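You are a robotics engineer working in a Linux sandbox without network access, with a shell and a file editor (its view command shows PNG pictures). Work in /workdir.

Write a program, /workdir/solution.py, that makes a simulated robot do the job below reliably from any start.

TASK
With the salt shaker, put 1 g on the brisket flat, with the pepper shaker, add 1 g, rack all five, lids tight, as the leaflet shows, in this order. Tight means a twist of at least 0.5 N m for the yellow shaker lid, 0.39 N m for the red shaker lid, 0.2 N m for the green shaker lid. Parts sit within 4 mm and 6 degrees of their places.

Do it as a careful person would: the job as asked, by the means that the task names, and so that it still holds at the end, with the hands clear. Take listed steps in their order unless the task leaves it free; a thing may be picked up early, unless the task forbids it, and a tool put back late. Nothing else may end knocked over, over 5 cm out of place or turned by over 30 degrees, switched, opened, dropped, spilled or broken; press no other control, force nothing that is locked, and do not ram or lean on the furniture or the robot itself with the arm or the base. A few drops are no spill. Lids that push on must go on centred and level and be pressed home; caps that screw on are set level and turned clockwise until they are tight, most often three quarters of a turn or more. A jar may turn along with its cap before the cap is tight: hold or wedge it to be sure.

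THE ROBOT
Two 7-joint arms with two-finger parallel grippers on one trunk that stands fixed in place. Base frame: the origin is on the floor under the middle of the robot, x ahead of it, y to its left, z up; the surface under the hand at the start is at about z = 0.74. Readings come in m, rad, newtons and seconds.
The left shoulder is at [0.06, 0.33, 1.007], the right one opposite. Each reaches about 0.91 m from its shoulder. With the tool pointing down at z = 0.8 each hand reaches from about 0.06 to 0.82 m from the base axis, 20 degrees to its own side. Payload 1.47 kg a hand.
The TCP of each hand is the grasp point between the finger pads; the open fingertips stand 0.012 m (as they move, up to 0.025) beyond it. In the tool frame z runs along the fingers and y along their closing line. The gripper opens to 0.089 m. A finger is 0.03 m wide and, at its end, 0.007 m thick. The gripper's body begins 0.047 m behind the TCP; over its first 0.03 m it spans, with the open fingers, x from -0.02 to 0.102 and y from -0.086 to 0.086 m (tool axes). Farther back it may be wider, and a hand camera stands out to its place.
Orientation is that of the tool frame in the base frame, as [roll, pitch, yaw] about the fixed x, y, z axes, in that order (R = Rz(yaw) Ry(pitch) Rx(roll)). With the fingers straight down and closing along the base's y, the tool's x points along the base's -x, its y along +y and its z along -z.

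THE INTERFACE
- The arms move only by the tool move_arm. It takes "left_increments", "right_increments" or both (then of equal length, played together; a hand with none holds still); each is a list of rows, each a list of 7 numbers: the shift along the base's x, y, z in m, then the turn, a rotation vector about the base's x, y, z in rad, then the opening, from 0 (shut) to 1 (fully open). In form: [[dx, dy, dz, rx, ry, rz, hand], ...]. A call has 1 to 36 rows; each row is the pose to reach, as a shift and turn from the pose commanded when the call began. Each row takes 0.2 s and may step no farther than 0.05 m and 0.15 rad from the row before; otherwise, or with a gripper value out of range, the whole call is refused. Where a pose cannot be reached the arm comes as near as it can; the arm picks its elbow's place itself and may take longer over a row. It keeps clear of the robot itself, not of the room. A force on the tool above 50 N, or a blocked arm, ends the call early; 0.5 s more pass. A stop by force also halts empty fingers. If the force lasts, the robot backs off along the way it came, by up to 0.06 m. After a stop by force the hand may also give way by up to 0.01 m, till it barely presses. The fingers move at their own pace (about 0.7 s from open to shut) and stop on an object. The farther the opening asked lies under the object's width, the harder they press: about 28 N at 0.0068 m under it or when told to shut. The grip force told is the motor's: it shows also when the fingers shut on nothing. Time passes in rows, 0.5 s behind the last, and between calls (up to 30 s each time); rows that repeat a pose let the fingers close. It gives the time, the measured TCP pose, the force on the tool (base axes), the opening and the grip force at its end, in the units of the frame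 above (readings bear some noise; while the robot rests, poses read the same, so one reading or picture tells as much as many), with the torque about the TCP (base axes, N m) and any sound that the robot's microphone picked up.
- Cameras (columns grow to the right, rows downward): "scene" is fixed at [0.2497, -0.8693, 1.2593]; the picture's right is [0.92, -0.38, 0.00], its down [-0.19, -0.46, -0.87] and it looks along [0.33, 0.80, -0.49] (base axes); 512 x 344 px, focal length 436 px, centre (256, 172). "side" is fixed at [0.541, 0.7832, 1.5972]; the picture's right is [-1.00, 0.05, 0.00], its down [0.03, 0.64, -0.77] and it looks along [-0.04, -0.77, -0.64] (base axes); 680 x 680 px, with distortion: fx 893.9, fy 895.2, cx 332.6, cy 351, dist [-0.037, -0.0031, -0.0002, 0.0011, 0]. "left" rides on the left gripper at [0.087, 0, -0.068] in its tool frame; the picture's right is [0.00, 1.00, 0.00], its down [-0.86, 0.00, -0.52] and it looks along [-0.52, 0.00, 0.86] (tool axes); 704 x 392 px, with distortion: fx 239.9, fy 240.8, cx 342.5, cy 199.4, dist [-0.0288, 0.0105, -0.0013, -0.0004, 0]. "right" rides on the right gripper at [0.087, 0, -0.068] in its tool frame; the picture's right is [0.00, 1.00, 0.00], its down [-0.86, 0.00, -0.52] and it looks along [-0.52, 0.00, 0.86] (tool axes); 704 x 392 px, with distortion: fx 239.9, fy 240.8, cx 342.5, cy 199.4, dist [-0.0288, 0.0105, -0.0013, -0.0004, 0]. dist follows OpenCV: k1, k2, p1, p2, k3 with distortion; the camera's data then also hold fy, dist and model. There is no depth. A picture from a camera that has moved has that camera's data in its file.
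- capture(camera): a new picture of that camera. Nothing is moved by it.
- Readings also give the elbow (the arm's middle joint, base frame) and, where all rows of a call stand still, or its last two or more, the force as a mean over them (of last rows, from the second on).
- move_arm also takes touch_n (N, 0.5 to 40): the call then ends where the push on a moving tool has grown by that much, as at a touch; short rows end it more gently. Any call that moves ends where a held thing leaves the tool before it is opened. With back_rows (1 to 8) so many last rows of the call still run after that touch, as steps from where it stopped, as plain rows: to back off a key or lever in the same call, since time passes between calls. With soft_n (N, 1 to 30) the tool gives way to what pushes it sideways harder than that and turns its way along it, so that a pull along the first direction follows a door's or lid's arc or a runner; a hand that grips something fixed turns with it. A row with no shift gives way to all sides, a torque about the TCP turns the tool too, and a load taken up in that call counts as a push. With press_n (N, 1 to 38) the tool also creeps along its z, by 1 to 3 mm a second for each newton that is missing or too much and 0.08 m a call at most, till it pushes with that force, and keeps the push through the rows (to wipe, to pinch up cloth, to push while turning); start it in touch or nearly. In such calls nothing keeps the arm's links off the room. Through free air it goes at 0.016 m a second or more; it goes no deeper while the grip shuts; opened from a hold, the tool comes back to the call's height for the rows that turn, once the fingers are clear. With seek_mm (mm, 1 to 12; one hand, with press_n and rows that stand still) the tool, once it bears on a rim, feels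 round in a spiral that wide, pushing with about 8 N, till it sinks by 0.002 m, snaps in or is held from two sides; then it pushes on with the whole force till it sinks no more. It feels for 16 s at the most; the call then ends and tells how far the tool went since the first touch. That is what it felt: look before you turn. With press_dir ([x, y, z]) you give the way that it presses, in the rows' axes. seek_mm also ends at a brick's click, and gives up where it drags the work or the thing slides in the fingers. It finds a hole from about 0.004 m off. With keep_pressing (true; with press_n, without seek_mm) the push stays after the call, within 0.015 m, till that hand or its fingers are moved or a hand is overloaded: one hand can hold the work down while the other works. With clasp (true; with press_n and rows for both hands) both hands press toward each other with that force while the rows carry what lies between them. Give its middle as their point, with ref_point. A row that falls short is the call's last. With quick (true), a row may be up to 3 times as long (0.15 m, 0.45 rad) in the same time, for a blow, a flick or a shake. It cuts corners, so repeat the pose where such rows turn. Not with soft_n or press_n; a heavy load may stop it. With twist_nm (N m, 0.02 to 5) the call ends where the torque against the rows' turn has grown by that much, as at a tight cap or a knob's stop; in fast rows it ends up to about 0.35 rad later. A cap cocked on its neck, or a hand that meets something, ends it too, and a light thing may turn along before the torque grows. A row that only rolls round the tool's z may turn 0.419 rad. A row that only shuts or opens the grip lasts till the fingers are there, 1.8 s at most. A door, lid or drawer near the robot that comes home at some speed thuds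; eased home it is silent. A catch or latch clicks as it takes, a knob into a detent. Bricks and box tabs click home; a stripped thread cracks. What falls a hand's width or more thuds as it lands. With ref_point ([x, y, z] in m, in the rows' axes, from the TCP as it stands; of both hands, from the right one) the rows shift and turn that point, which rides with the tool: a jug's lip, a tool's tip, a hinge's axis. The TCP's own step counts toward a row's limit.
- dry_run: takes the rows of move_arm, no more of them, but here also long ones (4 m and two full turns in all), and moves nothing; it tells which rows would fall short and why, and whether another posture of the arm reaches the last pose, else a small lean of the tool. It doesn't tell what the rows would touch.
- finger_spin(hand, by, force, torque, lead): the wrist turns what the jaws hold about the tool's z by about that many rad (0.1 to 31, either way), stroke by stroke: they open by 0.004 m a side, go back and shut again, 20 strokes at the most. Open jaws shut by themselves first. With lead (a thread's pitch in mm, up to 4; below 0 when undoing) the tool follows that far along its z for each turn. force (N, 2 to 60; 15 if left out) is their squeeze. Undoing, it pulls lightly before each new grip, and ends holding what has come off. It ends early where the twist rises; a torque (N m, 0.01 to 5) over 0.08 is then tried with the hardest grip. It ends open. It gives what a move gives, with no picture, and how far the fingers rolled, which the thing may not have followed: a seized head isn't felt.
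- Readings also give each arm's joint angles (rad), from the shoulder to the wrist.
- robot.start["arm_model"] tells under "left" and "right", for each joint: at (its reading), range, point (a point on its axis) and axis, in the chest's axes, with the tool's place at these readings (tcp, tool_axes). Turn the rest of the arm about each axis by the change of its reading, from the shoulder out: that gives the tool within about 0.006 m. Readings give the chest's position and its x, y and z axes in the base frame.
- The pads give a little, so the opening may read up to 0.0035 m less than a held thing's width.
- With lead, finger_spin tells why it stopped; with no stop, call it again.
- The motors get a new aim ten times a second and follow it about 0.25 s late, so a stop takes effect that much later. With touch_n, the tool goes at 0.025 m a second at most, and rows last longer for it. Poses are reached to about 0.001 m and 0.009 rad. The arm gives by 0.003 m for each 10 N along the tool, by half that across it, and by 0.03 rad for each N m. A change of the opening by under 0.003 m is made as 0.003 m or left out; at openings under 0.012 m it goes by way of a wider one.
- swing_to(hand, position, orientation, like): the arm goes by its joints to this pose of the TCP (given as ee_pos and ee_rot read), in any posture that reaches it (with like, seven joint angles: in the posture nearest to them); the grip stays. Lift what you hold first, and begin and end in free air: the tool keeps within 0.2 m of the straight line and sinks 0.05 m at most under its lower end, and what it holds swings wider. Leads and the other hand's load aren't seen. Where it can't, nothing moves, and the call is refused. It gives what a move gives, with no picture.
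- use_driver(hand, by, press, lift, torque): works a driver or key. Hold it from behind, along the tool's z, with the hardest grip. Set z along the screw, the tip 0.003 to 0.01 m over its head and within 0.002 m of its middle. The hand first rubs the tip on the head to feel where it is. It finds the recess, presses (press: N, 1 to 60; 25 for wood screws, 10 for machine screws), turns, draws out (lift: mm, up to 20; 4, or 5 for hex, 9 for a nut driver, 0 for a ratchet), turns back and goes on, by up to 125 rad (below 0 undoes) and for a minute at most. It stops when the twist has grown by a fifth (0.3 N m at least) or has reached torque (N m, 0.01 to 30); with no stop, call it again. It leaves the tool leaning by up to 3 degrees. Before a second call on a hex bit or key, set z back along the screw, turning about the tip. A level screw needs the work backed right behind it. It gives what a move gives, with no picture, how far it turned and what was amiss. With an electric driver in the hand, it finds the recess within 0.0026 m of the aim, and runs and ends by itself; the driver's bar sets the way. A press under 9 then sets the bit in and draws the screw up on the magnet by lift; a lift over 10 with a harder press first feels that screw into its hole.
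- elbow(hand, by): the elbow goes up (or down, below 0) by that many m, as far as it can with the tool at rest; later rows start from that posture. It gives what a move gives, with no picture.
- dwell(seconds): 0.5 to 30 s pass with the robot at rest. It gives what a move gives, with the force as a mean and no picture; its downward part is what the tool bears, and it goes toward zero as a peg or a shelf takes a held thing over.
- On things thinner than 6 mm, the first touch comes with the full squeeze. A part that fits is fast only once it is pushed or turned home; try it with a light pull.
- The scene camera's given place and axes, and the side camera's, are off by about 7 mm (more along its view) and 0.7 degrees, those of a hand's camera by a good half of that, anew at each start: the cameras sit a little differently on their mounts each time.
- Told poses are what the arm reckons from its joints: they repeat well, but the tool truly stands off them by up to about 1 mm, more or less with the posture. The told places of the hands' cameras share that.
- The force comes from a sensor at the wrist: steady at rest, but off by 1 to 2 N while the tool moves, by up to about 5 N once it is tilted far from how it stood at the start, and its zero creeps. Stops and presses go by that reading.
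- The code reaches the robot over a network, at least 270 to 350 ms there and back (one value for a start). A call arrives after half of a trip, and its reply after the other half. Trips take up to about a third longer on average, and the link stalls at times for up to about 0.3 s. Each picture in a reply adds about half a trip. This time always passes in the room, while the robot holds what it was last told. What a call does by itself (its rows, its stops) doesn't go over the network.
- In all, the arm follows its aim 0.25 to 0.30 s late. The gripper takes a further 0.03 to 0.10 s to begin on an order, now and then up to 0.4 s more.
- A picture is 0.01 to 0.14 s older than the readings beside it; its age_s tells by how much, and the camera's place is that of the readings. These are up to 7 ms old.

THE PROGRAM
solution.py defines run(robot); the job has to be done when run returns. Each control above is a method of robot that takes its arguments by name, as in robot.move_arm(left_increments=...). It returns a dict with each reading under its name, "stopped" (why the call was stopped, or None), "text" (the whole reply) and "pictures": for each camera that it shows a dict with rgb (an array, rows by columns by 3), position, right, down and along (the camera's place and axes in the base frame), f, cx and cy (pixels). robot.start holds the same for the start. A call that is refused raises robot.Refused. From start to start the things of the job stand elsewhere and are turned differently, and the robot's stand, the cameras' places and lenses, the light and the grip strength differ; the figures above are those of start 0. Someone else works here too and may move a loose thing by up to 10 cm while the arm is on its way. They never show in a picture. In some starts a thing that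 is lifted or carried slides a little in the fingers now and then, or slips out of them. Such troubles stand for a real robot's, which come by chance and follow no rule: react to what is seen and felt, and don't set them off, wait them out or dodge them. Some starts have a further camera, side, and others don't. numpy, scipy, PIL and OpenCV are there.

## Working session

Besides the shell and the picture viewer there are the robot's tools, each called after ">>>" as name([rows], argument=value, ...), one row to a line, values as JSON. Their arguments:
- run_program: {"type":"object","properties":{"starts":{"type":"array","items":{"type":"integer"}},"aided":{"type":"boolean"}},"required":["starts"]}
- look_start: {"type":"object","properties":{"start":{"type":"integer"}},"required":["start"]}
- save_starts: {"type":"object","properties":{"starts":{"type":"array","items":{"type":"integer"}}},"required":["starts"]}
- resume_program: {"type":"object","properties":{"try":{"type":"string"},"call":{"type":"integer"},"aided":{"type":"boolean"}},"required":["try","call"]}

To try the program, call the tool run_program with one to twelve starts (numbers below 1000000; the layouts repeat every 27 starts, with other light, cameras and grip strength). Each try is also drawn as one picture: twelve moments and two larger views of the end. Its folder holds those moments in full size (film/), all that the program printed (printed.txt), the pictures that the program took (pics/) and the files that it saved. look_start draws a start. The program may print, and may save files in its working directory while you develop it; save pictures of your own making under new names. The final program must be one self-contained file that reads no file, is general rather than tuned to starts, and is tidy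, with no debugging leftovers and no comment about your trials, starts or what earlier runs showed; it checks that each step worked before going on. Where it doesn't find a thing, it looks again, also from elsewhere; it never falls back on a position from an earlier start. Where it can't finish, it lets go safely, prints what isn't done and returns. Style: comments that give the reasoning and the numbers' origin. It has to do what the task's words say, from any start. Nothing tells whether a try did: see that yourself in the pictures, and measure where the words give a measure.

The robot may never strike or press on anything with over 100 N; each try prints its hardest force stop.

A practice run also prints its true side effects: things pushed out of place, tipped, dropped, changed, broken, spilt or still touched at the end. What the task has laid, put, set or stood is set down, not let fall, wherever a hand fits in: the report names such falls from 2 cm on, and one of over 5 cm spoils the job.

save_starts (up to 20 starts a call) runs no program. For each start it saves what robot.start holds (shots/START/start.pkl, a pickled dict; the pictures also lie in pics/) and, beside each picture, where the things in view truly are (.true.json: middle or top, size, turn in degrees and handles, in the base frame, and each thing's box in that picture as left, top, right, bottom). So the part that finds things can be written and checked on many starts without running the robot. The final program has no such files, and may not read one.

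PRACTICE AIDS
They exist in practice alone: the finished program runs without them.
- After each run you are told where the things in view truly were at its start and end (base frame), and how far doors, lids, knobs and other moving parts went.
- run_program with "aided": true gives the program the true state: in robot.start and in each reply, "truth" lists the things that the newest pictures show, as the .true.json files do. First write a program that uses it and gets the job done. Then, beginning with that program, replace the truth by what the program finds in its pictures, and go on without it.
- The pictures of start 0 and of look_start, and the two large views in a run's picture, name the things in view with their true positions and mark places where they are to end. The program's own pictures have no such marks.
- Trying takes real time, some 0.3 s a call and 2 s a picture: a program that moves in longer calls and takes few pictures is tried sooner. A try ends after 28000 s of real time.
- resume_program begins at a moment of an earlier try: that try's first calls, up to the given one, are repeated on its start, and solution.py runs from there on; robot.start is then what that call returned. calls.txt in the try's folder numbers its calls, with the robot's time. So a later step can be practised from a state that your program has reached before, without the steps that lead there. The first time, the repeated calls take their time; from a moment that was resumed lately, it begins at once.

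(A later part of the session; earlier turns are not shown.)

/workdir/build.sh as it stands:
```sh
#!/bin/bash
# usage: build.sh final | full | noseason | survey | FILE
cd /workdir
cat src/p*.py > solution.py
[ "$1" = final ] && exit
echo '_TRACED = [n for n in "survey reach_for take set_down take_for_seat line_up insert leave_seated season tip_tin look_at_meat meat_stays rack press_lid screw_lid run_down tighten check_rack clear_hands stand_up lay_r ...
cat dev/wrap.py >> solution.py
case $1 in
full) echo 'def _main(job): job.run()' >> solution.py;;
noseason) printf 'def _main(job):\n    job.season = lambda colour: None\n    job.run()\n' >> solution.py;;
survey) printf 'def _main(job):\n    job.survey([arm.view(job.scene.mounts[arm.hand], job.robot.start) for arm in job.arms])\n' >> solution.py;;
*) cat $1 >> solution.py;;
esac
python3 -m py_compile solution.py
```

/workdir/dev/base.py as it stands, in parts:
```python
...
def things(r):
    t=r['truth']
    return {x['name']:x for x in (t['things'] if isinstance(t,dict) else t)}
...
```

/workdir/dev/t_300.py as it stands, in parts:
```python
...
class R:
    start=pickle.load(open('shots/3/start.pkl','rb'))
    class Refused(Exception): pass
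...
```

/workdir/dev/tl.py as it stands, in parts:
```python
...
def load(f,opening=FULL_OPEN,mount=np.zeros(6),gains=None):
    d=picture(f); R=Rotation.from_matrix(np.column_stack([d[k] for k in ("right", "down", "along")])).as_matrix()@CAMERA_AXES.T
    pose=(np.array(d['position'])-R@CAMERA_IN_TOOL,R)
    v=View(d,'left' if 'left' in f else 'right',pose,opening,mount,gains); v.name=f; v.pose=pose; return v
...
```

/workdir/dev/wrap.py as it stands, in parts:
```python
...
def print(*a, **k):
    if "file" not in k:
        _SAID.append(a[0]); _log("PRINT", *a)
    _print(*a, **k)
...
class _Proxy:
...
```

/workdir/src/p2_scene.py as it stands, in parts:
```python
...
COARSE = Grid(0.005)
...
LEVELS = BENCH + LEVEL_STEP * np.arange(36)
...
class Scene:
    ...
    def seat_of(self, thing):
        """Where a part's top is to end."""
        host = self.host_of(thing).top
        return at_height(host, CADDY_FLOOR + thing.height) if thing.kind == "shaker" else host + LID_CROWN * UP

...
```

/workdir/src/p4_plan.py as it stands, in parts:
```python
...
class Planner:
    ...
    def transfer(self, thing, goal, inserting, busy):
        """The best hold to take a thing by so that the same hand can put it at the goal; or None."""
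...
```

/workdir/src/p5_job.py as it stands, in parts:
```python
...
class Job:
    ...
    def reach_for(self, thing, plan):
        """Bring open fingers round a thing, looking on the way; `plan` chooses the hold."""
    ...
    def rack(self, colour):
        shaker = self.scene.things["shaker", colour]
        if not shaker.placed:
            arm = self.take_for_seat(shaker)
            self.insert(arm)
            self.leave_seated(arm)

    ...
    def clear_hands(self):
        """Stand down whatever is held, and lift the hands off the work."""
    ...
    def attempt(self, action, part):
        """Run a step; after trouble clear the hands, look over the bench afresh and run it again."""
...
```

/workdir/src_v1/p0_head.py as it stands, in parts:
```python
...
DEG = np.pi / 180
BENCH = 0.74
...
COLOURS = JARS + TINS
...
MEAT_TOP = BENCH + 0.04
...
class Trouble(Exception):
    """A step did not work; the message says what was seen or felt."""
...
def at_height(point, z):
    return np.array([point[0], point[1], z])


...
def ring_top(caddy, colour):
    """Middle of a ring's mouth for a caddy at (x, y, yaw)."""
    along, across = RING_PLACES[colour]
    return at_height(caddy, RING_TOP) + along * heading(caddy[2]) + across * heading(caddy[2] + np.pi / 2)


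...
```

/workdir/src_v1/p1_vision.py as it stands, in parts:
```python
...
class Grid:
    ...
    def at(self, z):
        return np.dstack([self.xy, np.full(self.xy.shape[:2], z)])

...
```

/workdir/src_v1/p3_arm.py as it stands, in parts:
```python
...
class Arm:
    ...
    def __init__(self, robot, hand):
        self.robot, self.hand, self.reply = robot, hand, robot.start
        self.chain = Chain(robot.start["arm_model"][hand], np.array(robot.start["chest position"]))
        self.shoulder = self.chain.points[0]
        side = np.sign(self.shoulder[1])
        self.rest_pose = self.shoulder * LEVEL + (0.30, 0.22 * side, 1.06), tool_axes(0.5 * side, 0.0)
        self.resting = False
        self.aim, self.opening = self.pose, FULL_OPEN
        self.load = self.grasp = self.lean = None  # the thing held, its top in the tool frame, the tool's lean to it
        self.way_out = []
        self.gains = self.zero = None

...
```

>>> run_program(starts=[272,273,274,275,278,284,285,289], aided=true)

```text
start 272: the program ran to its end; ended at 245 s after 141 calls; force stops 0; side effects: none; picture: runs/038_start272/film.png
truly, at the start (base frame, m): salt shaker middle [0.496, -0.147, 0.787], turned 70.0 degrees; brisket flat middle [0.543, -0.41, 0.761]; pepper shaker middle [0.438, -0.011, 0.787], turned -125.0 degrees; spice caddy middle [0.699, -0.162, 0.757], turned -87.0 degrees; garlic shaker middle [0.541, -0.063, 0.79], turned -93.0 degrees; paprika shaker middle [0.859, 0.158, 0.79], turned 127.0 degrees; thyme shaker middle [0.407, 0.09, 0.79], turned 131.0 degrees; white shaker lid middle [0.548, 0.017, 0.748], turned -80.0 degrees; black shaker lid middle [0.576, 0.119, 0.748], turned -92.0 degrees; yellow shaker lid middle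 [0.768, 0.097, 0.748], turned -93.0 degrees; red shaker lid middle [0.698, 0.106, 0.748], turned -93.0 degrees; green shaker lid middle [0.681, 0.011, 0.748], turned -90.0 degrees; skewer crown middle [0.615, 0.33, 0.757], turned -90.0 degrees; steel skewer middle [0.715, 0.256, 0.818], turned -90.0 degrees; small sheet pan middle [0.55, -0.409, 0.749], turned -89.0 degrees; steel skewer middle [0.715, 0.318, 0.818], turned -90.0 degrees
truly, at the end (base frame, m): salt shaker middle [0.496, -0.147, 0.787], turned 70.0 degrees; brisket flat middle [0.543, -0.41, 0.761]; pepper shaker middle [0.438, -0.011, 0.787], turned -125.0 degrees; spice caddy middle [0.699, -0.162, 0.757], turned -87.0 degrees; garlic shaker middle [0.541, -0.063, 0.79], turned -93.0 degrees; paprika shaker middle [0.856, 0.155, 0.79], turned 128.0 degrees; thyme shaker middle [0.407, 0.09, 0.79], turned 131.0 degrees; white shaker lid middle [0.548, 0.017, 0.748], turned -80.0 degrees; black shaker lid middle [0.576, 0.119, 0.748], turned -92.0 degrees; yellow shaker lid middle [0.768, 0.097, 0.748], turned -93.0 degrees; red shaker lid middle [0.698, 0.106, 0.748], turned -93.0 degrees; green shaker lid middle [0.681, 0.011, 0.748], turned -90.0 degrees; leaflet middle [0.896, -0.2, 0.873], turned -90.0 degrees; small sheet pan middle [0.55, -0.409, 0.749], turned -89.0 degrees; zucchini slice middle [0.598, 0.68, 0.76], turned 7.0 degrees; skewer pan middle [0.613, 0.53, 0.752], turned -90.0 degrees
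TOPPLE paprika shaker [0.86  0.158 0.84 ] 240  
Trouble: test
RECOVERED

start 273: the program ran to its end; ended at 235 s after 141 calls; force stops 0; side effects: none; picture: runs/038_start273/film.png
truly, at the start (base frame, m): salt shaker middle [0.449, 0.012, 0.787], turned 1.0 degrees; brisket flat middle [0.62, -0.307, 0.761]; pepper shaker middle [0.428, -0.185, 0.787], turned -95.0 degrees; spice caddy middle [0.655, -0.045, 0.757], turned -74.0 degrees; garlic shaker middle [0.607, 0.332, 0.79], turned 116.0 degrees; paprika shaker middle [0.38, 0.081, 0.79], turned -81.0 degrees; thyme shaker middle [0.815, 0.251, 0.79], turned 119.0 degrees; white shaker lid middle [0.476, 0.207, 0.748], turned -67.0 degrees; black shaker lid middle [0.561, 0.135, 0.748], turned -96.0 degrees; yellow shaker lid middle [0.732, 0.211, 0.748], turned -104.0 degrees; red shaker lid middle [0.637, 0.167, 0.748], turned -99.0 degrees; green shaker lid middle [0.762, 0.134, 0.748], turned -93.0 degrees; small sheet pan middle [0.628, -0.306, 0.749], turned -91.0 degrees; skewer crown middle [0.615, 0.43, 0.757], turned -90.0 degrees; steel skewer middle [0.715, 0.356, 0.818], turned -90.0 degrees
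truly, at the end (base frame, m): salt shaker middle [0.449, 0.012, 0.787], turned 1.0 degrees; brisket flat middle [0.62, -0.307, 0.761]; pepper shaker middle [0.428, -0.185, 0.787], turned -95.0 degrees; spice caddy middle [0.655, -0.045, 0.757], turned -74.0 degrees; garlic shaker middle [0.607, 0.332, 0.79], turned 116.0 degrees; paprika shaker middle [0.38, 0.081, 0.79], turned -81.0 degrees; thyme shaker middle [0.814, 0.248, 0.79], turned 118.0 degrees; white shaker lid middle [0.476, 0.207, 0.748], turned -67.0 degrees; black shaker lid middle [0.561, 0.135, 0.748], turned -96.0 degrees; yellow shaker lid middle [0.732, 0.211, 0.748], turned -104.0 degrees; red shaker lid middle [0.637, 0.167, 0.748], turned -99.0 degrees; green shaker lid middle [0.762, 0.134, 0.748], turned -93.0 degrees; small sheet pan middle [0.628, -0.306, 0.749], turned -91.0 degrees; leaflet middle [0.896, -0.1, 0.873], turned -90.0 degrees; skewer crown middle [0.615, 0.43, 0.757], turned -90.0 degrees; skewer pan middle [0.613, 0.63, 0.752], turned -90.0 degrees
TOPPLE thyme shaker [0.814 0.25  0.84 ] 240 on lid 
Trouble: test
RECOVERED

start 274: the program ran to its end; ended at 383 s after 214 calls; force stops 0; side effects: none; picture: runs/038_start274/film.png
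truly, at the start (base frame, m): salt shaker middle [0.53, -0.112, 0.787], turned 166.0 degrees; brisket flat middle [0.606, -0.377, 0.761]; pepper shaker middle [0.417, -0.281, 0.787], turned 172.0 degrees; spice caddy middle [0.693, -0.08, 0.757], turned -95.0 degrees; garlic shaker middle [0.444, 0.12, 0.79], turned -32.0 degrees; paprika shaker middle [0.83, 0.187, 0.79], turned 24.0 degrees; thyme shaker middle [0.518, 0.243, 0.79], turned -160.0 degrees; white shaker lid middle [0.536, 0.006, 0.748], turned -104.0 degrees; black shaker lid middle [0.539, 0.089, 0.748], turned -93.0 degrees; yellow shaker lid middle [0.743, 0.151, 0.748], turned -100.0 degrees; red shaker lid middle [0.667, 0.148, 0.748], turned -79.0 degrees; green shaker lid middle [0.759, 0.079, 0.748], turned -89.0 degrees; zucchini slice middle [0.598, 0.73, 0.76], turned 7.0 degrees; skewer pan middle [0.613, 0.58, 0.752], turned -90.0 degrees; white prep board middle [0.635, 0.805, 0.744], turned -90.0 degrees; small sheet pan middle [0.613, -0.375, 0.749], turned -91.0 degrees
truly, at the end (base frame, m): salt shaker middle [0.53, -0.112, 0.787], turned 166.0 degrees; brisket flat middle [0.606, -0.377, 0.761]; pepper shaker middle [0.417, -0.281, 0.787], turned 172.0 degrees; spice caddy middle [0.693, -0.08, 0.757], turned -95.0 degrees; garlic shaker middle [0.444, 0.12, 0.79], turned -32.0 degrees; paprika shaker middle [0.594, 0.199, 0.79], turned -140.0 degrees; thyme shaker middle [0.518, 0.243, 0.79], turned -160.0 degrees; white shaker lid middle [0.536, 0.006, 0.748], turned -104.0 degrees; black shaker lid middle [0.539, 0.089, 0.748], turned -93.0 degrees; yellow shaker lid middle [0.722, 0.156, 0.748], turned -102.0 degrees; red shaker lid middle [0.667, 0.148, 0.748],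 turned -79.0 degrees; green shaker lid middle [0.763, 0.073, 0.748], turned -87.0 degrees; small sheet pan middle [0.613, -0.375, 0.749], turned -91.0 degrees; leaflet middle [0.896, -0.15, 0.873], turned -90.0 degrees; skewer pan middle [0.613, 0.58, 0.752], turned -90.0 degrees; zucchini slice middle [0.598, 0.73, 0.76], turned 7.0 degrees
TOPPLE paprika shaker [0.83  0.188 0.84 ] 240 on lid 
Trouble: test
RECOVERED

start 275: the program ran to its end; ended at 264 s after 147 calls; force stops 0; side effects: none; picture: runs/038_start275/film.png
truly, at the start (base frame, m): salt shaker middle [0.586, -0.112, 0.787], turned -36.0 degrees; brisket flat middle [0.661, -0.391, 0.761]; pepper shaker middle [0.49, -0.039, 0.787], turned -128.0 degrees; spice caddy middle [0.728, -0.114, 0.757], turned -98.0 degrees; garlic shaker middle [0.495, 0.121, 0.79], turned -98.0 degrees; paprika shaker middle [0.486, -0.125, 0.79], turned -33.0 degrees; thyme shaker middle [0.686, 0.28, 0.79], turned -20.0 degrees; white shaker lid middle [0.58, 0.075, 0.748], turned -90.0 degrees; black shaker lid middle [0.63, 0.16, 0.748], turned -90.0 degrees; yellow shaker lid middle [0.738, 0.057, 0.748], turned -108.0 degrees; red shaker lid middle [0.716, 0.156, 0.748], turned -91.0 degrees; green shaker lid middle [0.82, 0.122, 0.748], turned -86.0 degrees; small sheet pan middle [0.669, -0.389, 0.749], turned -91.0 degrees
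truly, at the end (base frame, m): salt shaker middle [0.586, -0.112, 0.787], turned -36.0 degrees; brisket flat middle [0.661, -0.391, 0.761]; pepper shaker middle [0.49, -0.039, 0.787], turned -128.0 degrees; spice caddy middle [0.728, -0.114, 0.757], turned -98.0 degrees; garlic shaker middle [0.495, 0.121, 0.79], turned -98.0 degrees; paprika shaker middle [0.486, -0.125, 0.79], turned -33.0 degrees; thyme shaker middle [0.687, 0.275, 0.79], turned -18.0 degrees; white shaker lid middle [0.58, 0.075, 0.748], turned -90.0 degrees; black shaker lid middle [0.63, 0.16, 0.748], turned -90.0 degrees; yellow shaker lid middle [0.738, 0.057, 0.748], turned -108.0 degrees; red shaker lid middle [0.716, 0.156, 0.748], turned -91.0 degrees; green shaker lid middle [0.82, 0.122, 0.748], turned -86.0 degrees; small sheet pan middle [0.669, -0.389, 0.749], turned -91.0 degrees; leaflet middle [0.946, -0.15, 0.873], turned -90.0 degrees; skewer pan middle [0.663, 0.58, 0.752], turned -90.0 degrees
TOPPLE thyme shaker [0.686 0.279 0.84 ] 285 on lid plain
Trouble: test
RECOVERED

start 278: the program ran to its end; ended at 378 s after 203 calls; force stops 0; side effects: none; picture: runs/038_start278/film.png
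truly, at the start (base frame, m): salt shaker middle [0.381, -0.12, 0.787], turned 97.0 degrees; brisket flat middle [0.565, -0.401, 0.761]; pepper shaker middle [0.519, -0.205, 0.787], turned 149.0 degrees; spice caddy middle [0.694, -0.107, 0.757], turned -96.0 degrees; garlic shaker middle [0.465, 0.055, 0.79], turned -155.0 degrees; paprika shaker middle [0.579, 0.26, 0.79], turned -59.0 degrees; thyme shaker middle [0.819, 0.167, 0.79], turned 174.0 degrees; white shaker lid middle [0.548, 0.058, 0.748], turned -113.0 degrees; black shaker lid middle [0.562, 0.16, 0.748], turned -90.0 degrees; yellow shaker lid middle [0.71, 0.234, 0.748], turned -69.0 degrees; red shaker lid middle [0.657, 0.145, 0.748], turned -113.0 degrees; green shaker lid middle [0.753, 0.081, 0.748], turned -84.0 degrees; steel skewer middle [0.715, 0.306, 0.818], turned -90.0 degrees; skewer crown middle [0.615, 0.38, 0.757], turned -90.0 degrees; steel skewer middle [0.715, 0.368, 0.818], turned -90.0 degrees; steel skewer middle [0.715, 0.43, 0.818], turned -90.0 degrees
truly, at the end (base frame, m): salt shaker middle [0.381, -0.12, 0.787], turned 97.0 degrees; brisket flat middle [0.565, -0.401, 0.761]; pepper shaker middle [0.519, -0.205, 0.787], turned 149.0 degrees; spice caddy middle [0.694, -0.107, 0.757], turned -96.0 degrees; garlic shaker middle [0.465, 0.055, 0.79], turned -155.0 degrees; paprika shaker middle [0.579, 0.26, 0.79], turned -59.0 degrees; thyme shaker middle [0.668, 0.077, 0.79], turned 94.0 degrees; white shaker lid middle [0.548, 0.058, 0.748], turned -113.0 degrees; black shaker lid middle [0.562, 0.16, 0.748], turned -90.0 degrees; yellow shaker lid middle [0.71, 0.234, 0.748], turned -69.0 degrees; red shaker lid middle [0.652, 0.146, 0.748], turned -111.0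 degrees; green shaker lid middle [0.754, 0.075, 0.748], turned -81.0 degrees; leaflet middle [0.896, -0.15, 0.873], turned -90.0 degrees; small sheet pan middle [0.573, -0.4, 0.749], turned -93.0 degrees; skewer pan middle [0.613, 0.58, 0.752], turned -90.0 degrees; zucchini slice middle [0.598, 0.73, 0.76], turned 7.0 degrees
TOPPLE thyme shaker [0.818 0.166 0.84 ] 240 on lid 
Trouble: test
RECOVERED

start 284: the program ran to its end; ended at 259 s after 147 calls; force stops 0; side effects: none; picture: runs/038_start284/film.png
truly, at the start (base frame, m): salt shaker middle [0.421, -0.143, 0.787], turned -10.0 degrees; brisket flat middle [0.559, -0.391, 0.761]; pepper shaker middle [0.397, 0.08, 0.787], turned -67.0 degrees; spice caddy middle [0.605, -0.118, 0.757], turned 121.0 degrees; garlic shaker middle [0.47, 0.219, 0.79], turned -156.0 degrees; paprika shaker middle [0.644, 0.069, 0.79], turned -101.0 degrees; thyme shaker middle [0.812, 0.164, 0.79], turned 158.0 degrees; white shaker lid middle [0.536, 0.065, 0.748], turned -96.0 degrees; black shaker lid middle [0.574, 0.169, 0.748], turned -102.0 degrees; yellow shaker lid middle [0.74, 0.189, 0.748], turned -95.0 degrees; red shaker lid middle [0.649, 0.175, 0.748], turned -96.0 degrees; green shaker lid middle [0.757, 0.091, 0.748], turned -93.0 degrees; skewer crown middle [0.615, 0.38, 0.757], turned -90.0 degrees; steel skewer middle [0.715, 0.306, 0.818], turned -90.0 degrees; steel skewer middle [0.715, 0.368, 0.818], turned -90.0 degrees; steel skewer middle [0.715, 0.43, 0.818], turned -90.0 degrees
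truly, at the end (base frame, m): salt shaker middle [0.421, -0.143, 0.787], turned -10.0 degrees; brisket flat middle [0.559, -0.391, 0.761]; pepper shaker middle [0.397, 0.08, 0.787], turned -67.0 degrees; spice caddy middle [0.605, -0.118, 0.757], turned 121.0 degrees; garlic shaker middle [0.47, 0.219, 0.79], turned -156.0 degrees; paprika shaker middle [0.644, 0.069, 0.79], turned -101.0 degrees; thyme shaker middle [0.81, 0.161, 0.79], turned 156.0 degrees; white shaker lid middle [0.536, 0.065, 0.748], turned -96.0 degrees; black shaker lid middle [0.574, 0.169, 0.748], turned -102.0 degrees; yellow shaker lid middle [0.74, 0.189, 0.748], turned -95.0 degrees; red shaker lid middle [0.649, 0.175, 0.748], turned -96.0 degrees; green shaker lid middle [0.757, 0.091, 0.748], turned -93.0 degrees; small sheet pan middle [0.566, -0.389, 0.749], turned -85.0 degrees; leaflet middle [0.896, -0.15, 0.873], turned -90.0 degrees; skewer pan middle [0.613, 0.58, 0.752], turned -90.0 degrees; skewer crown middle [0.615, 0.38, 0.757], turned -90.0 degrees
TOPPLE thyme shaker [0.813 0.165 0.84 ] 240 on lid 
Trouble: test
RECOVERED

start 285: the program ran to its end; ended at 240 s after 143 calls; force stops 0; side effects: none; picture: runs/038_start285/film.png
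truly, at the start (base frame, m): salt shaker middle [0.547, -0.069, 0.787], turned -73.0 degrees; brisket flat middle [0.539, -0.317, 0.761]; pepper shaker middle [0.516, -0.153, 0.787], turned -90.0 degrees; spice caddy middle [0.67, -0.052, 0.757], turned -90.0 degrees; garlic shaker middle [0.435, 0.031, 0.79], turned 33.0 degrees; paprika shaker middle [0.638, 0.121, 0.79], turned -69.0 degrees; thyme shaker middle [0.847, 0.238, 0.79], turned -87.0 degrees; white shaker lid middle [0.53, 0.125, 0.748], turned -90.0 degrees; black shaker lid middle [0.574, 0.197, 0.748], turned -90.0 degrees; yellow shaker lid middle [0.742, 0.216, 0.748], turned -98.0 degrees; red shaker lid middle [0.652, 0.229, 0.748], turned -113.0 degrees; green shaker lid middle [0.759, 0.141, 0.748], turned -105.0 degrees; small sheet pan middle [0.546, -0.315, 0.749], turned -89.0 degrees; skewer crown middle [0.615, 0.43, 0.757], turned -90.0 degrees; steel skewer middle [0.715, 0.356, 0.818], turned -90.0 degrees
truly, at the end (base frame, m): salt shaker middle [0.547, -0.069, 0.787], turned -73.0 degrees; brisket flat middle [0.539, -0.317, 0.761]; pepper shaker middle [0.516, -0.153, 0.787], turned -90.0 degrees; spice caddy middle [0.67, -0.052, 0.757], turned -90.0 degrees; garlic shaker middle [0.435, 0.031, 0.79], turned 33.0 degrees; paprika shaker middle [0.638, 0.121, 0.79], turned -69.0 degrees; thyme shaker middle [0.847, 0.234, 0.79], turned -85.0 degrees; white shaker lid middle [0.53, 0.125, 0.748], turned -90.0 degrees; black shaker lid middle [0.574, 0.197, 0.748], turned -90.0 degrees; yellow shaker lid middle [0.742, 0.216, 0.748], turned -98.0 degrees; red shaker lid middle [0.652, 0.229, 0.748], turned -113.0 degrees; green shaker lid middle [0.759, 0.141, 0.748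], turned -105.0 degrees; small sheet pan middle [0.546, -0.315, 0.749], turned -89.0 degrees; leaflet middle [0.871, -0.12, 0.873], turned -93.0 degrees; skewer crown middle [0.615, 0.43, 0.757], turned -90.0 degrees; skewer pan middle [0.613, 0.63, 0.752], turned -90.0 degrees
TOPPLE thyme shaker [0.846 0.237 0.84 ] 240 on lid 
Trouble: test
RECOVERED

start 289: the program ran to its end; ended at 250 s after 141 calls; force stops 0; side effects: none; picture: runs/038_start289/film.png
truly, at the start (base frame, m): salt shaker middle [0.404, -0.257, 0.787], turned 177.0 degrees; brisket flat middle [0.625, -0.422, 0.761]; pepper shaker middle [0.605, 0.032, 0.787], turned -122.0 degrees; spice caddy middle [0.677, -0.163, 0.757], turned -93.0 degrees; garlic shaker middle [0.461, -0.126, 0.79], turned 27.0 degrees; paprika shaker middle [0.434, 0.034, 0.79], turned 0.0 degrees; thyme shaker middle [0.774, 0.099, 0.79], turned 154.0 degrees; white shaker lid middle [0.519, -0.011, 0.748], turned -100.0 degrees; black shaker lid middle [0.564, 0.108, 0.748], turned -88.0 degrees; yellow shaker lid middle [0.735, 0.189, 0.748], turned -81.0 degrees; red shaker lid middle [0.65, 0.156, 0.748], turned -90.0 degrees; green shaker lid middle [0.716, 0.005, 0.748], turned -96.0 degrees; skewer crown middle [0.615, 0.33, 0.757], turned -90.0 degrees; steel skewer middle [0.715, 0.256, 0.818], turned -90.0 degrees; steel skewer middle [0.715, 0.318, 0.818], turned -90.0 degrees; steel skewer middle [0.715, 0.38, 0.818], turned -90.0 degrees
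truly, at the end (base frame, m): salt shaker middle [0.404, -0.257, 0.787], turned 177.0 degrees; brisket flat middle [0.625, -0.422, 0.761]; pepper shaker middle [0.605, 0.032, 0.787], turned -122.0 degrees; spice caddy middle [0.677, -0.163, 0.757], turned -93.0 degrees; garlic shaker middle [0.461, -0.126, 0.79], turned 27.0 degrees; paprika shaker middle [0.434, 0.034, 0.79], turned 0.0 degrees; thyme shaker middle [0.771, 0.101, 0.79], turned 152.0 degrees; white shaker lid middle [0.519, -0.011, 0.748], turned -100.0 degrees; black shaker lid middle [0.564, 0.108, 0.748], turned -88.0 degrees; yellow shaker lid middle [0.735, 0.189, 0.748], turned -81.0 degrees; red shaker lid middle [0.65, 0.156, 0.748], turned -90.0 degrees; green shaker lid middle [0.716, 0.005, 0.748], turned -96.0 degrees; leaflet middle [0.896, -0.2, 0.873], turned -90.0 degrees; small sheet pan middle [0.633, -0.42, 0.749], turned -83.0 degrees; skewer pan middle [0.613, 0.53, 0.752], turned -90.0 degrees; skewer crown middle [0.615, 0.33, 0.757], turned -90.0 degrees
TOPPLE thyme shaker [0.774 0.1   0.84 ] 150 on lid plain
Trouble: test
RECOVERED
```

```bash
cd /workdir && for s in 274 278; do echo == $s; grep -v "swin\|capture" runs/038_start$s/log.txt | sed -n '/take_in missing \[.*shaker/,$p' | grep -v "^  [0-9]* move .* n[12] .*w88" | cut -c1-260 | sed -n 1,62p; done
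```

```text
== 274
  take_in missing [] cpu 9.4 {'thyme shaker': '[519.0,243.0,840.0]', 'paprika shaker': '[830.0,188.0,840.0]', 'garlic shaker': '[445.0,121.0,840.0]', 'pepper shaker': '[418.0,-281.0,835.0]', 'salt shaker': '[531.0,-112.0,835.0]', 'green lid': '[760.0,80.0,757.
> reach_for paprika shaker _ t58
< transfer Hold(left lean 25 az -10 roll 0 ret 0.0 cost 0.12) cpu 1.2
  44 move l n7 t81.7 p[826.9,188.0,964.4] F[0.5,0.4,0.1] M[-0.02,0.08,-0.03] w88.7    
  look  gr.l[1,1,1] re.l[2,1,1] ye.l[1,0,1] gr.r[2,1,0] re.r[1,1,0] ye.r[1,1,0] bl.r[2,1,0] re.s[0,0,0]  cpu 0.2
  47 move l n4 t85.2 p[826.8,187.8,880.5] F[0.2,0.3,0.0] M[-0.01,0.04,-0.02] w58.0    
  look  re.r[1,2,0] ye.r[1,2,0] wh.r[1,1,0] re.s[-0,1,0]  cpu 0.1
  49 move l n12 t88.9 p[826.7,187.9,828.3] F[0.1,0.2,0.5] M[0.0,0.04,-0.01] w58.0 {'touch_n': 4}   
< reach_for Hold(left lean 25 az -10 roll 0 ret 0.0 cost 0.12) cpu 1.6
  50 move l n1 t90.6 p[826.9,188.0,829.1] F[0.2,0.2,0.7] M[0.0,0.08,-0.01] w43.1    
PRINT TOPPLE paprika shaker [0.83  0.188 0.84 ] 240 on lid 
  51 move l n11 t94.8 p[799.2,140.2,826.3] F[-0.4,0.6,-0.6] M[-0.05,-0.03,-0.11] w43.1    
  52 move l n1 t96.2 p[799.3,140.4,826.2] F[-0.2,0.6,0.0] M[-0.05,-0.03,-0.11] w70.5    
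  53 move l n3 t97.6 p[766.3,123.2,879.6] F[-0.2,0.3,-0.1] M[-0.01,-0.03,-0.07] w70.5    
  54 move l n6 t99.6 p[827.2,188.1,965.0] F[0.3,0.3,0.3] M[0.0,0.06,-0.02] w70.5    
PRINT Trouble: test
> clear_hands t100
> survey t100
  meat_sighting None
  meat_sighting None
  meat_sighting None
  meat_sighting None
  meat_sighting None
  meat_sighting [-4.0,-1.0,0.0]
  meat_sighting [-1.0,-2.0,0.0]
  meat_sighting [0.0,-0.0,0.0]
  meat_sighting None
  meat_sighting None
  meat_sighting None
  meat_sighting None
  take_in missing ['paprika shaker'] cpu 5.7 {'thyme shaker': '[519.0,243.0,840.0]', 'paprika shaker': '[830.0,188.0,840.0]', 'garlic shaker': '[445.0,121.0,840.0]', 'pepper shaker': '[418.0,-281.0,835.0]', 'salt shaker': '[531.0,-112.0,835.0]', 'green lid': '
  meat_sighting None
  meat_sighting None
  meat_sighting None
  meat_sighting None
  meat_sighting None
  meat_sighting [-4.0,-1.0,0.0]
  meat_sighting [-1.0,-2.0,0.0]
  meat_sighting [0.0,-0.0,0.0]
  meat_sighting None
  meat_sighting None
  meat_sighting None
  meat_sighting None
  meat_sighting None
  meat_sighting None
  meat_sighting None
  meat_sighting None
  meat_sighting None
  meat_sighting [-4.0,1.0,0.0]
  meat_sighting [-2.0,-0.0,0.0]
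  meat_sighting [-1.0,2.0,0.0]
  meat_sighting None
  meat_sighting [-4.0,7.0,0.0]
  meat_sighting None
  meat_sighting [-3.0,6.0,0.0]
  take_in missing [] cpu 20.4 {'thyme shaker': '[519.0,243.0,840.0]', 'paprika shaker': '[724.0,100.0,763.0]', 'garlic shaker': '[445.0,121.0,840.0]', 'pepper shaker': '[418.0,-281.0,835.0]', 'salt shaker': '[531.0,-112.0,835.0]', 'green lid': '[764.0,74.0,757
> stand_up paprika shaker t233
> make_room paprika shaker _ t233
< turning (Hold(left lean 0 az 214 roll 22 ret 0.0 cost 1.58),_,_,_,4.433) cpu 1.7
> lay_round paprika shaker t233
< turning (Hold(left lean 0 az 214 roll 22 ret 0.0 cost 1.58),_,_,_,4.433) cpu 2.0
> take_lying Hold(left lean 0 az 214 roll 22 ret 0.0 cost 1.58) t233
== 278
  take_in missing [] cpu 10.3 {'thyme shaker': '[819.0,166.0,840.0]', 'paprika shaker': '[578.0,259.0,840.0]', 'garlic shaker': '[465.0,55.0,840.0]', 'pepper shaker': '[519.0,-205.0,835.0]', 'salt shaker': '[381.0,-121.0,835.0]', 'green lid': '[753.0,80.0,757.
> reach_for thyme shaker _ t62
< transfer Hold(left lean 25 az -12 roll 0 ret 0.0 cost 0.00) cpu 1.1
  44 move l n7 t86.3 p[815.5,165.8,964.5] F[0.7,-0.6,0.0] M[0.09,0.09,0.02] w88.9    
  look  gr.l[-0,-1,1] re.l[-0,-1,0] ye.l[0,-1,1] gr.r[-0,-0,0] re.r[-1,-1,0] ye.r[-1,-1,0] bl.r[0,-1,0] wh.r[-0,-1,0] gr.s[-1,-1,-0]  cpu 0.2
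  47 move l n4 t90.8 p[816.6,166.6,883.0] F[0.9,-0.6,-0.4] M[0.09,0.1,0.01] w58.1    
  look  ye.l[-0,-1,1] re.r[-1,-1,0] ye.r[-1,-1,0] wh.r[-1,-1,0] gr.s[-1,-1,-0]  cpu 0.1
  49 move l n14 t95.2 p[814.6,167.6,828.5] F[0.4,-1.0,-0.3] M[0.14,0.04,0.06] w58.1 {'touch_n': 4}   
< reach_for Hold(left lean 25 az -12 roll 0 ret 0.0 cost 0.00) cpu 1.6
  50 move l n1 t97.1 p[814.6,167.4,828.0] F[0.6,-0.7,-0.6] M[0.13,0.04,0.04] w43.3    
PRINT TOPPLE thyme shaker [0.818 0.166 0.84 ] 240 on lid 
  51 move l n11 t103.4 p[787.3,119.4,826.0] F[-1.3,-0.6,-0.1] M[0.03,-0.07,-0.01] w43.3    
  52 move l n1 t104.9 p[787.4,119.6,826.0] F[-1.1,-0.8,0.3] M[0.06,-0.08,0.01] w70.3    
  53 move l n3 t106.4 p[754.2,104.0,878.7] F[-1.5,-0.8,0.4] M[0.08,-0.12,0.0] w70.3    
  54 move l n6 t109.3 p[815.2,166.6,964.7] F[0.1,-0.5,-0.3] M[0.08,0.0,0.03] w70.3    
PRINT Trouble: test
> clear_hands t109
> survey t109
  meat_sighting None
  meat_sighting None
  meat_sighting None
  meat_sighting None
  meat_sighting None
  meat_sighting [-1.0,1.0,0.0]
  meat_sighting [0.0,-0.0,0.0]
  meat_sighting [2.0,1.0,0.0]
  meat_sighting None
  meat_sighting None
  meat_sighting None
  meat_sighting None
  take_in missing ['thyme shaker'] cpu 6.4 {'thyme shaker': '[818.0,166.0,840.0]', 'paprika shaker': '[578.0,259.0,840.0]', 'garlic shaker': '[465.0,55.0,840.0]', 'pepper shaker': '[519.0,-205.0,835.0]', 'salt shaker': '[381.0,-121.0,835.0]', 'green lid': '[75
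  meat_sighting None
  meat_sighting None
  meat_sighting None
  meat_sighting None
  meat_sighting None
  meat_sighting [-2.0,1.0,0.0]
  meat_sighting [0.0,0.0,0.0]
  meat_sighting [2.0,1.0,0.0]
  meat_sighting None
  meat_sighting None
  meat_sighting None
  meat_sighting None
  meat_sighting None
  meat_sighting None
  meat_sighting None
  meat_sighting None
  meat_sighting None
  meat_sighting [-4.0,2.0,0.0]
  meat_sighting [-2.0,1.0,0.0]
  meat_sighting [9.0,9.0,0.0]
  meat_sighting None
  meat_sighting [-3.0,8.0,0.0]
  meat_sighting None
  meat_sighting [-2.0,8.0,0.0]
  take_in missing [] cpu 20.1 {'thyme shaker': '[687.0,131.0,763.0]', 'paprika shaker': '[578.0,259.0,840.0]', 'garlic shaker': '[465.0,55.0,840.0]', 'pepper shaker': '[519.0,-205.0,835.0]', 'salt shaker': '[381.0,-121.0,835.0]', 'green lid': '[754.0,75.0,757.
> stand_up thyme shaker t251
> make_room thyme shaker _ t251
> take_lying Hold(left lean -25 az 213 roll 0 ret 0.0 cost 0.22) t251
  148 move l n6 t283.1 p[709.8,146.5,827.0] F[-0.5,0.2,0.3] M[-0.02,-0.06,-0.04] w63.8    
  149 move l n12 t286.4 p[710.9,145.2,774.5] F[-0.7,-0.4,0.2] M[0.06,-0.1,-0.01] w63.8 {'touch_n': 4}   
  150 move l n1 t288.5 p[710.4,145.9,774.9] F[-0.4,-0.4,0.6] M[0.05,-0.05,0.0] w43.3    
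```

```bash
cd /workdir && grep -v "swin\|capture\|meat_s" runs/038_start274/log.txt | sed -n '/> take_lying/,/> survey/p' | cut -c1-230
```

```text
> take_lying Hold(left lean 0 az 214 roll 22 ret 0.0 cost 1.58) t233
  144 move r n2 t258.6 p[519.7,-99.9,1019.8] F[0.0,0.2,0.1] M[-0.04,0.01,0.01] w88.7    
  146 move r n2 t262.4 p[359.8,-549.9,1060.2] F[0.1,-0.2,0.4] M[0.03,0.02,0.01] w88.7    
  147 move l n2 t263.6 p[360.5,550.0,1059.9] F[0.1,0.5,0.1] M[-0.09,0.02,0.01] w88.7    
  149 move l n5 t269.4 p[743.8,214.5,969.9] F[0.4,0.4,0.5] M[-0.02,0.07,-0.01] w88.7    
  150 move l n6 t271.6 p[774.4,167.2,828.7] F[0.2,0.6,0.1] M[-0.05,0.03,0.01] w64.0    
  151 move l n13 t275.0 p[786.6,149.2,776.7] F[0.3,0.3,0.5] M[0.0,0.06,0.0] w64.0 {'touch_n': 4}   
  152 move l n1 t276.9 p[787.0,149.2,776.8] F[0.4,0.0,0.3] M[0.0,0.07,0.0] w45.6    
  153 move l n8 t279.3 p[743.1,213.9,970.5] F[0.3,0.2,-0.2] M[0.02,0.06,0.0] w45.6    
  see_load False off [35.2,0.0,7.4] err ('[-45.2,-30.6,-47.9]', 91)
  look   | load re.s[-45,-31,-48]tilt91 dgrasp[0.0,0.0,0.0] cpu 0.1
< take_lying left cpu 0.2
  155 move l n13 t283.5 p[627.9,254.6,822.0] F[0.1,0.6,-0.4] M[-0.09,0.03,0.0] w45.6    
  156 move l n12 t286.5 p[628.7,253.0,779.3] F[0.0,0.4,-0.1] M[-0.05,0.01,0.01] w45.6 {'touch_n': 3} stopped in row 11 (left hand): the force on the tool changed by as much as was asked; the commanded pose now lies on the row's li
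  157 move l n1 t287.7 p[628.9,253.0,779.4] F[0.2,0.4,0.4] M[-0.06,0.04,0.01] w58.3    
  158 move l n9 t290.3 p[627.9,254.1,986.3] F[0.2,0.7,0.2] M[-0.11,0.04,0.01] w58.3    
> take_lying Hold(left lean 45 az 434 roll 0 ret 0.0 cost 0.72) t290
  160 move l n6 t298.0 p[616.0,211.9,826.6] F[-0.2,0.4,0.3] M[-0.12,-0.01,-0.06] w64.4    
  161 move l n13 t301.4 p[616.4,211.9,771.3] F[-0.1,0.4,0.1] M[-0.08,0.0,-0.04] w64.4 {'touch_n': 4}   
  162 move l n1 t303.3 p[616.3,211.9,771.6] F[-0.2,0.4,0.1] M[-0.08,-0.01,-0.04] w44.1    
  163 move l n8 t305.7 p[616.4,211.8,981.1] F[0.0,0.5,-0.5] M[-0.12,0.01,-0.04] w44.1    
  look   | load re.s[-16,-53,-48]tilt91 dgrasp[0.0,0.0,0.0] cpu 0.2
< take_lying left cpu 0.2
> set_down left _ t306
< placing (Hold(left lean -45 az -74 roll 0 ret 0.0 cost 0.48),_) cpu 0.2
  166 move l n21 t311.9 p[597.3,192.1,964.9] F[0.1,0.3,-0.3] M[-0.13,0.0,-0.01] w44.1    
  look  gr.s[1,-0,-0] | load re.s[-0,-1,5]tilt2 dgrasp[0.0,0.0,0.0] cpu 0.2
  168 move l n4 t314.1 p[596.6,191.6,862.1] F[-0.4,0.5,-0.6] M[-0.12,-0.03,-0.04] w44.1    
  169 move l n18 t317.5 p[597.9,191.6,809.7] F[-0.1,0.4,0.0] M[-0.05,0.0,-0.02] w44.1 {'touch_n': 3} stopped in row 13 (left hand): the force on the tool changed by as much as was asked; the commanded pose now lies on the row's li
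  170 move l n1 t318.7 p[597.9,191.5,809.6] F[-0.1,0.3,-0.2] M[-0.06,0.01,-0.02] w58.0    
  171 move l n7 t321.1 p[597.5,191.9,964.8] F[-0.3,0.5,0.2] M[-0.13,-0.03,-0.05] w58.0    
> survey t321
```

View /workdir/runs/038_start274/film.png

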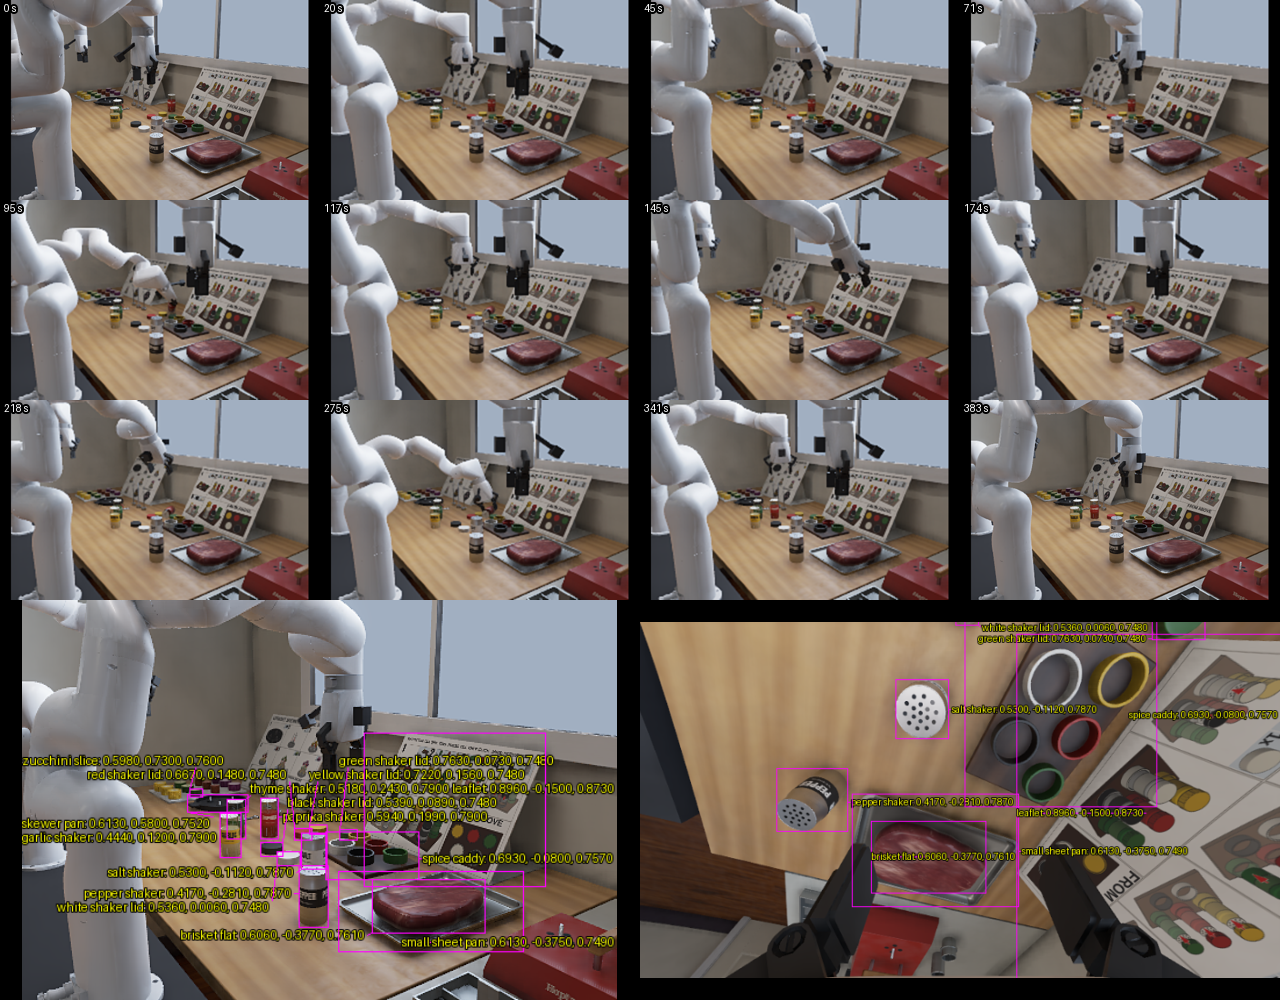

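```bash
cd /workdir && python3 - <<'E'
import pickle,json,numpy as np
st=pickle.load(open('shots/3/start.pkl','rb'))
def L(o):
    if isinstance(o,dict): return {k:L(v) for k,v in o.items()}
    if isinstance(o,(list,tuple)): return [L(v) for v in o]
    if isinstance(o,np.ndarray): return o.tolist()
    return o
open('dev/m_300.py','w').write('_MODEL = '+repr(L(st['arm_model']))+'''
_P0 = _Proxy.__init__
def _P1(self, robot):
    _P0(self, robot)
    self.start = dict(robot.start, arm_model=_MODEL)
_Proxy.__init__ = _P1
def _main(job):
    sc = job.scene
    tops = {("shaker", "green"): (0.814, 0.25), ("shaker", "red"): (0.379, 0.081), ("shaker", "yellow"): (0.606, 0.331), ("shaker", "black"): (0.428, -0.185), ("shaker", "white"): (0.447, -0.023),
            ("lid", "green"): (0.76, 0.133), ("lid", "red"): (0.637, 0.166), ("lid", "yellow"): (0.731, 0.21), ("lid", "black"): (0.561, 0.135), ("lid", "white"): (0.476, 0.206)}
    for k, xy in tops.items():
        sc.things[k].top = at_height(xy, BENCH + sc.things[k].height)
    sc.caddy, sc.meat = np.array([0.655, -0.045, -74 * DEG]), np.array([0.62, -0.307, MEAT_TOP])
    for c in COLOURS:
        sc.things["ring", c].top = ring_top(sc.caddy, c)
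    sc.room = np.full(COARSE.at(BENCH).shape[:2] + (len(LEVELS),), 0.2, np.float32)
    for arm in job.arms:
        arm.opening = arm.width
    first = [1]
    def action():
        if first:
            first.pop()
            raise Trouble("test")
        job.rack("green")
    job.attempt(action, sc.things["shaker", "green"])
    lid = sc.things["lid", "green"]
    job.reach_for(lid, lambda: job.planner.transfer(lid, sc.seat_of(lid), True, job.busy))
    job.clear_hands()
    print("RECOVERED")
''')
E
./build.sh dev/m_300.py; grep -n "at_height(point, z)" -A2 src/p0_head.py; sed -n 164,173p runs/036_start300/calls.txt
```

```text
112:def at_height(point, z):
113-    return np.array([point[0], point[1], z])
114-
164 414.9 s capture
165 416.9 s move_arm
166 417.2 s capture
167 421.1 s move_arm
168 422.9 s move_arm
169 425.3 s move_arm
170 427.9 s swing_to
171 429.9 s move_arm
172 430.3 s capture
173 432.4 s swing_to
```

>>> resume_program(try="036_start300", call=169, aided=true)

```text
start 300: the program ran to its end; ended at 686 s after 127 calls; force stops 0; side effects: none; picture: runs/039_start300/film.png
truly, at the start (base frame, m): salt shaker middle [0.449, 0.012, 0.787], turned 1.0 degrees; brisket flat middle [0.62, -0.307, 0.761]; pepper shaker middle [0.428, -0.185, 0.787], turned -95.0 degrees; spice caddy middle [0.655, -0.045, 0.757], turned -74.0 degrees; garlic shaker middle [0.607, 0.332, 0.79], turned 116.0 degrees; paprika shaker middle [0.38, 0.081, 0.79], turned -81.0 degrees; thyme shaker middle [0.815, 0.251, 0.79], turned 119.0 degrees; white shaker lid middle [0.476, 0.207, 0.748], turned -67.0 degrees; black shaker lid middle [0.561, 0.135, 0.748], turned -96.0 degrees; yellow shaker lid middle [0.732, 0.211, 0.748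], turned -104.0 degrees; red shaker lid middle [0.637, 0.167, 0.748], turned -99.0 degrees; green shaker lid middle [0.762, 0.134, 0.748], turned -93.0 degrees; small sheet pan middle [0.628, -0.306, 0.749], turned -91.0 degrees; skewer crown middle [0.615, 0.43, 0.757], turned -90.0 degrees; steel skewer middle [0.715, 0.356, 0.818], turned -90.0 degrees
truly, at the end (base frame, m): salt shaker middle [0.446, -0.024, 0.787], turned 27.0 degrees; brisket flat middle [0.62, -0.307, 0.761]; pepper shaker middle [0.429, -0.184, 0.787], turned -90.0 degrees; spice caddy middle [0.655, -0.045, 0.757], turned -74.0 degrees; garlic shaker middle [0.607, 0.332, 0.79], turned 116.0 degrees; paprika shaker middle [0.38, 0.081, 0.79], turned -81.0 degrees; thyme shaker middle [0.71, -0.106, 0.802], turned -109.0 degrees; white shaker lid middle [0.476, 0.207, 0.748], turned -67.0 degrees; black shaker lid middle [0.561, 0.135, 0.748], turned -96.0 degrees; yellow shaker lid middle [0.732, 0.211, 0.748], turned -104.0 degrees; red shaker lid middle [0.637, 0.167, 0.748], turned -99.0 degrees; green shaker lid middle [0.758, 0.128, 0.748], turned -94.0 degrees; leaflet middle [0.896, -0.1, 0.873], turned -90.0 degrees; steel skewer middle [0.715, 0.356, 0.818], turned -90.0 degrees; charcoal basket middle [0.432, -0.605, 0.77], turned 0.0 degrees; steel skewer middle [0.715, 0.418, 0.818], turned -90.0 degrees
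Trouble: test
RECOVERED
```

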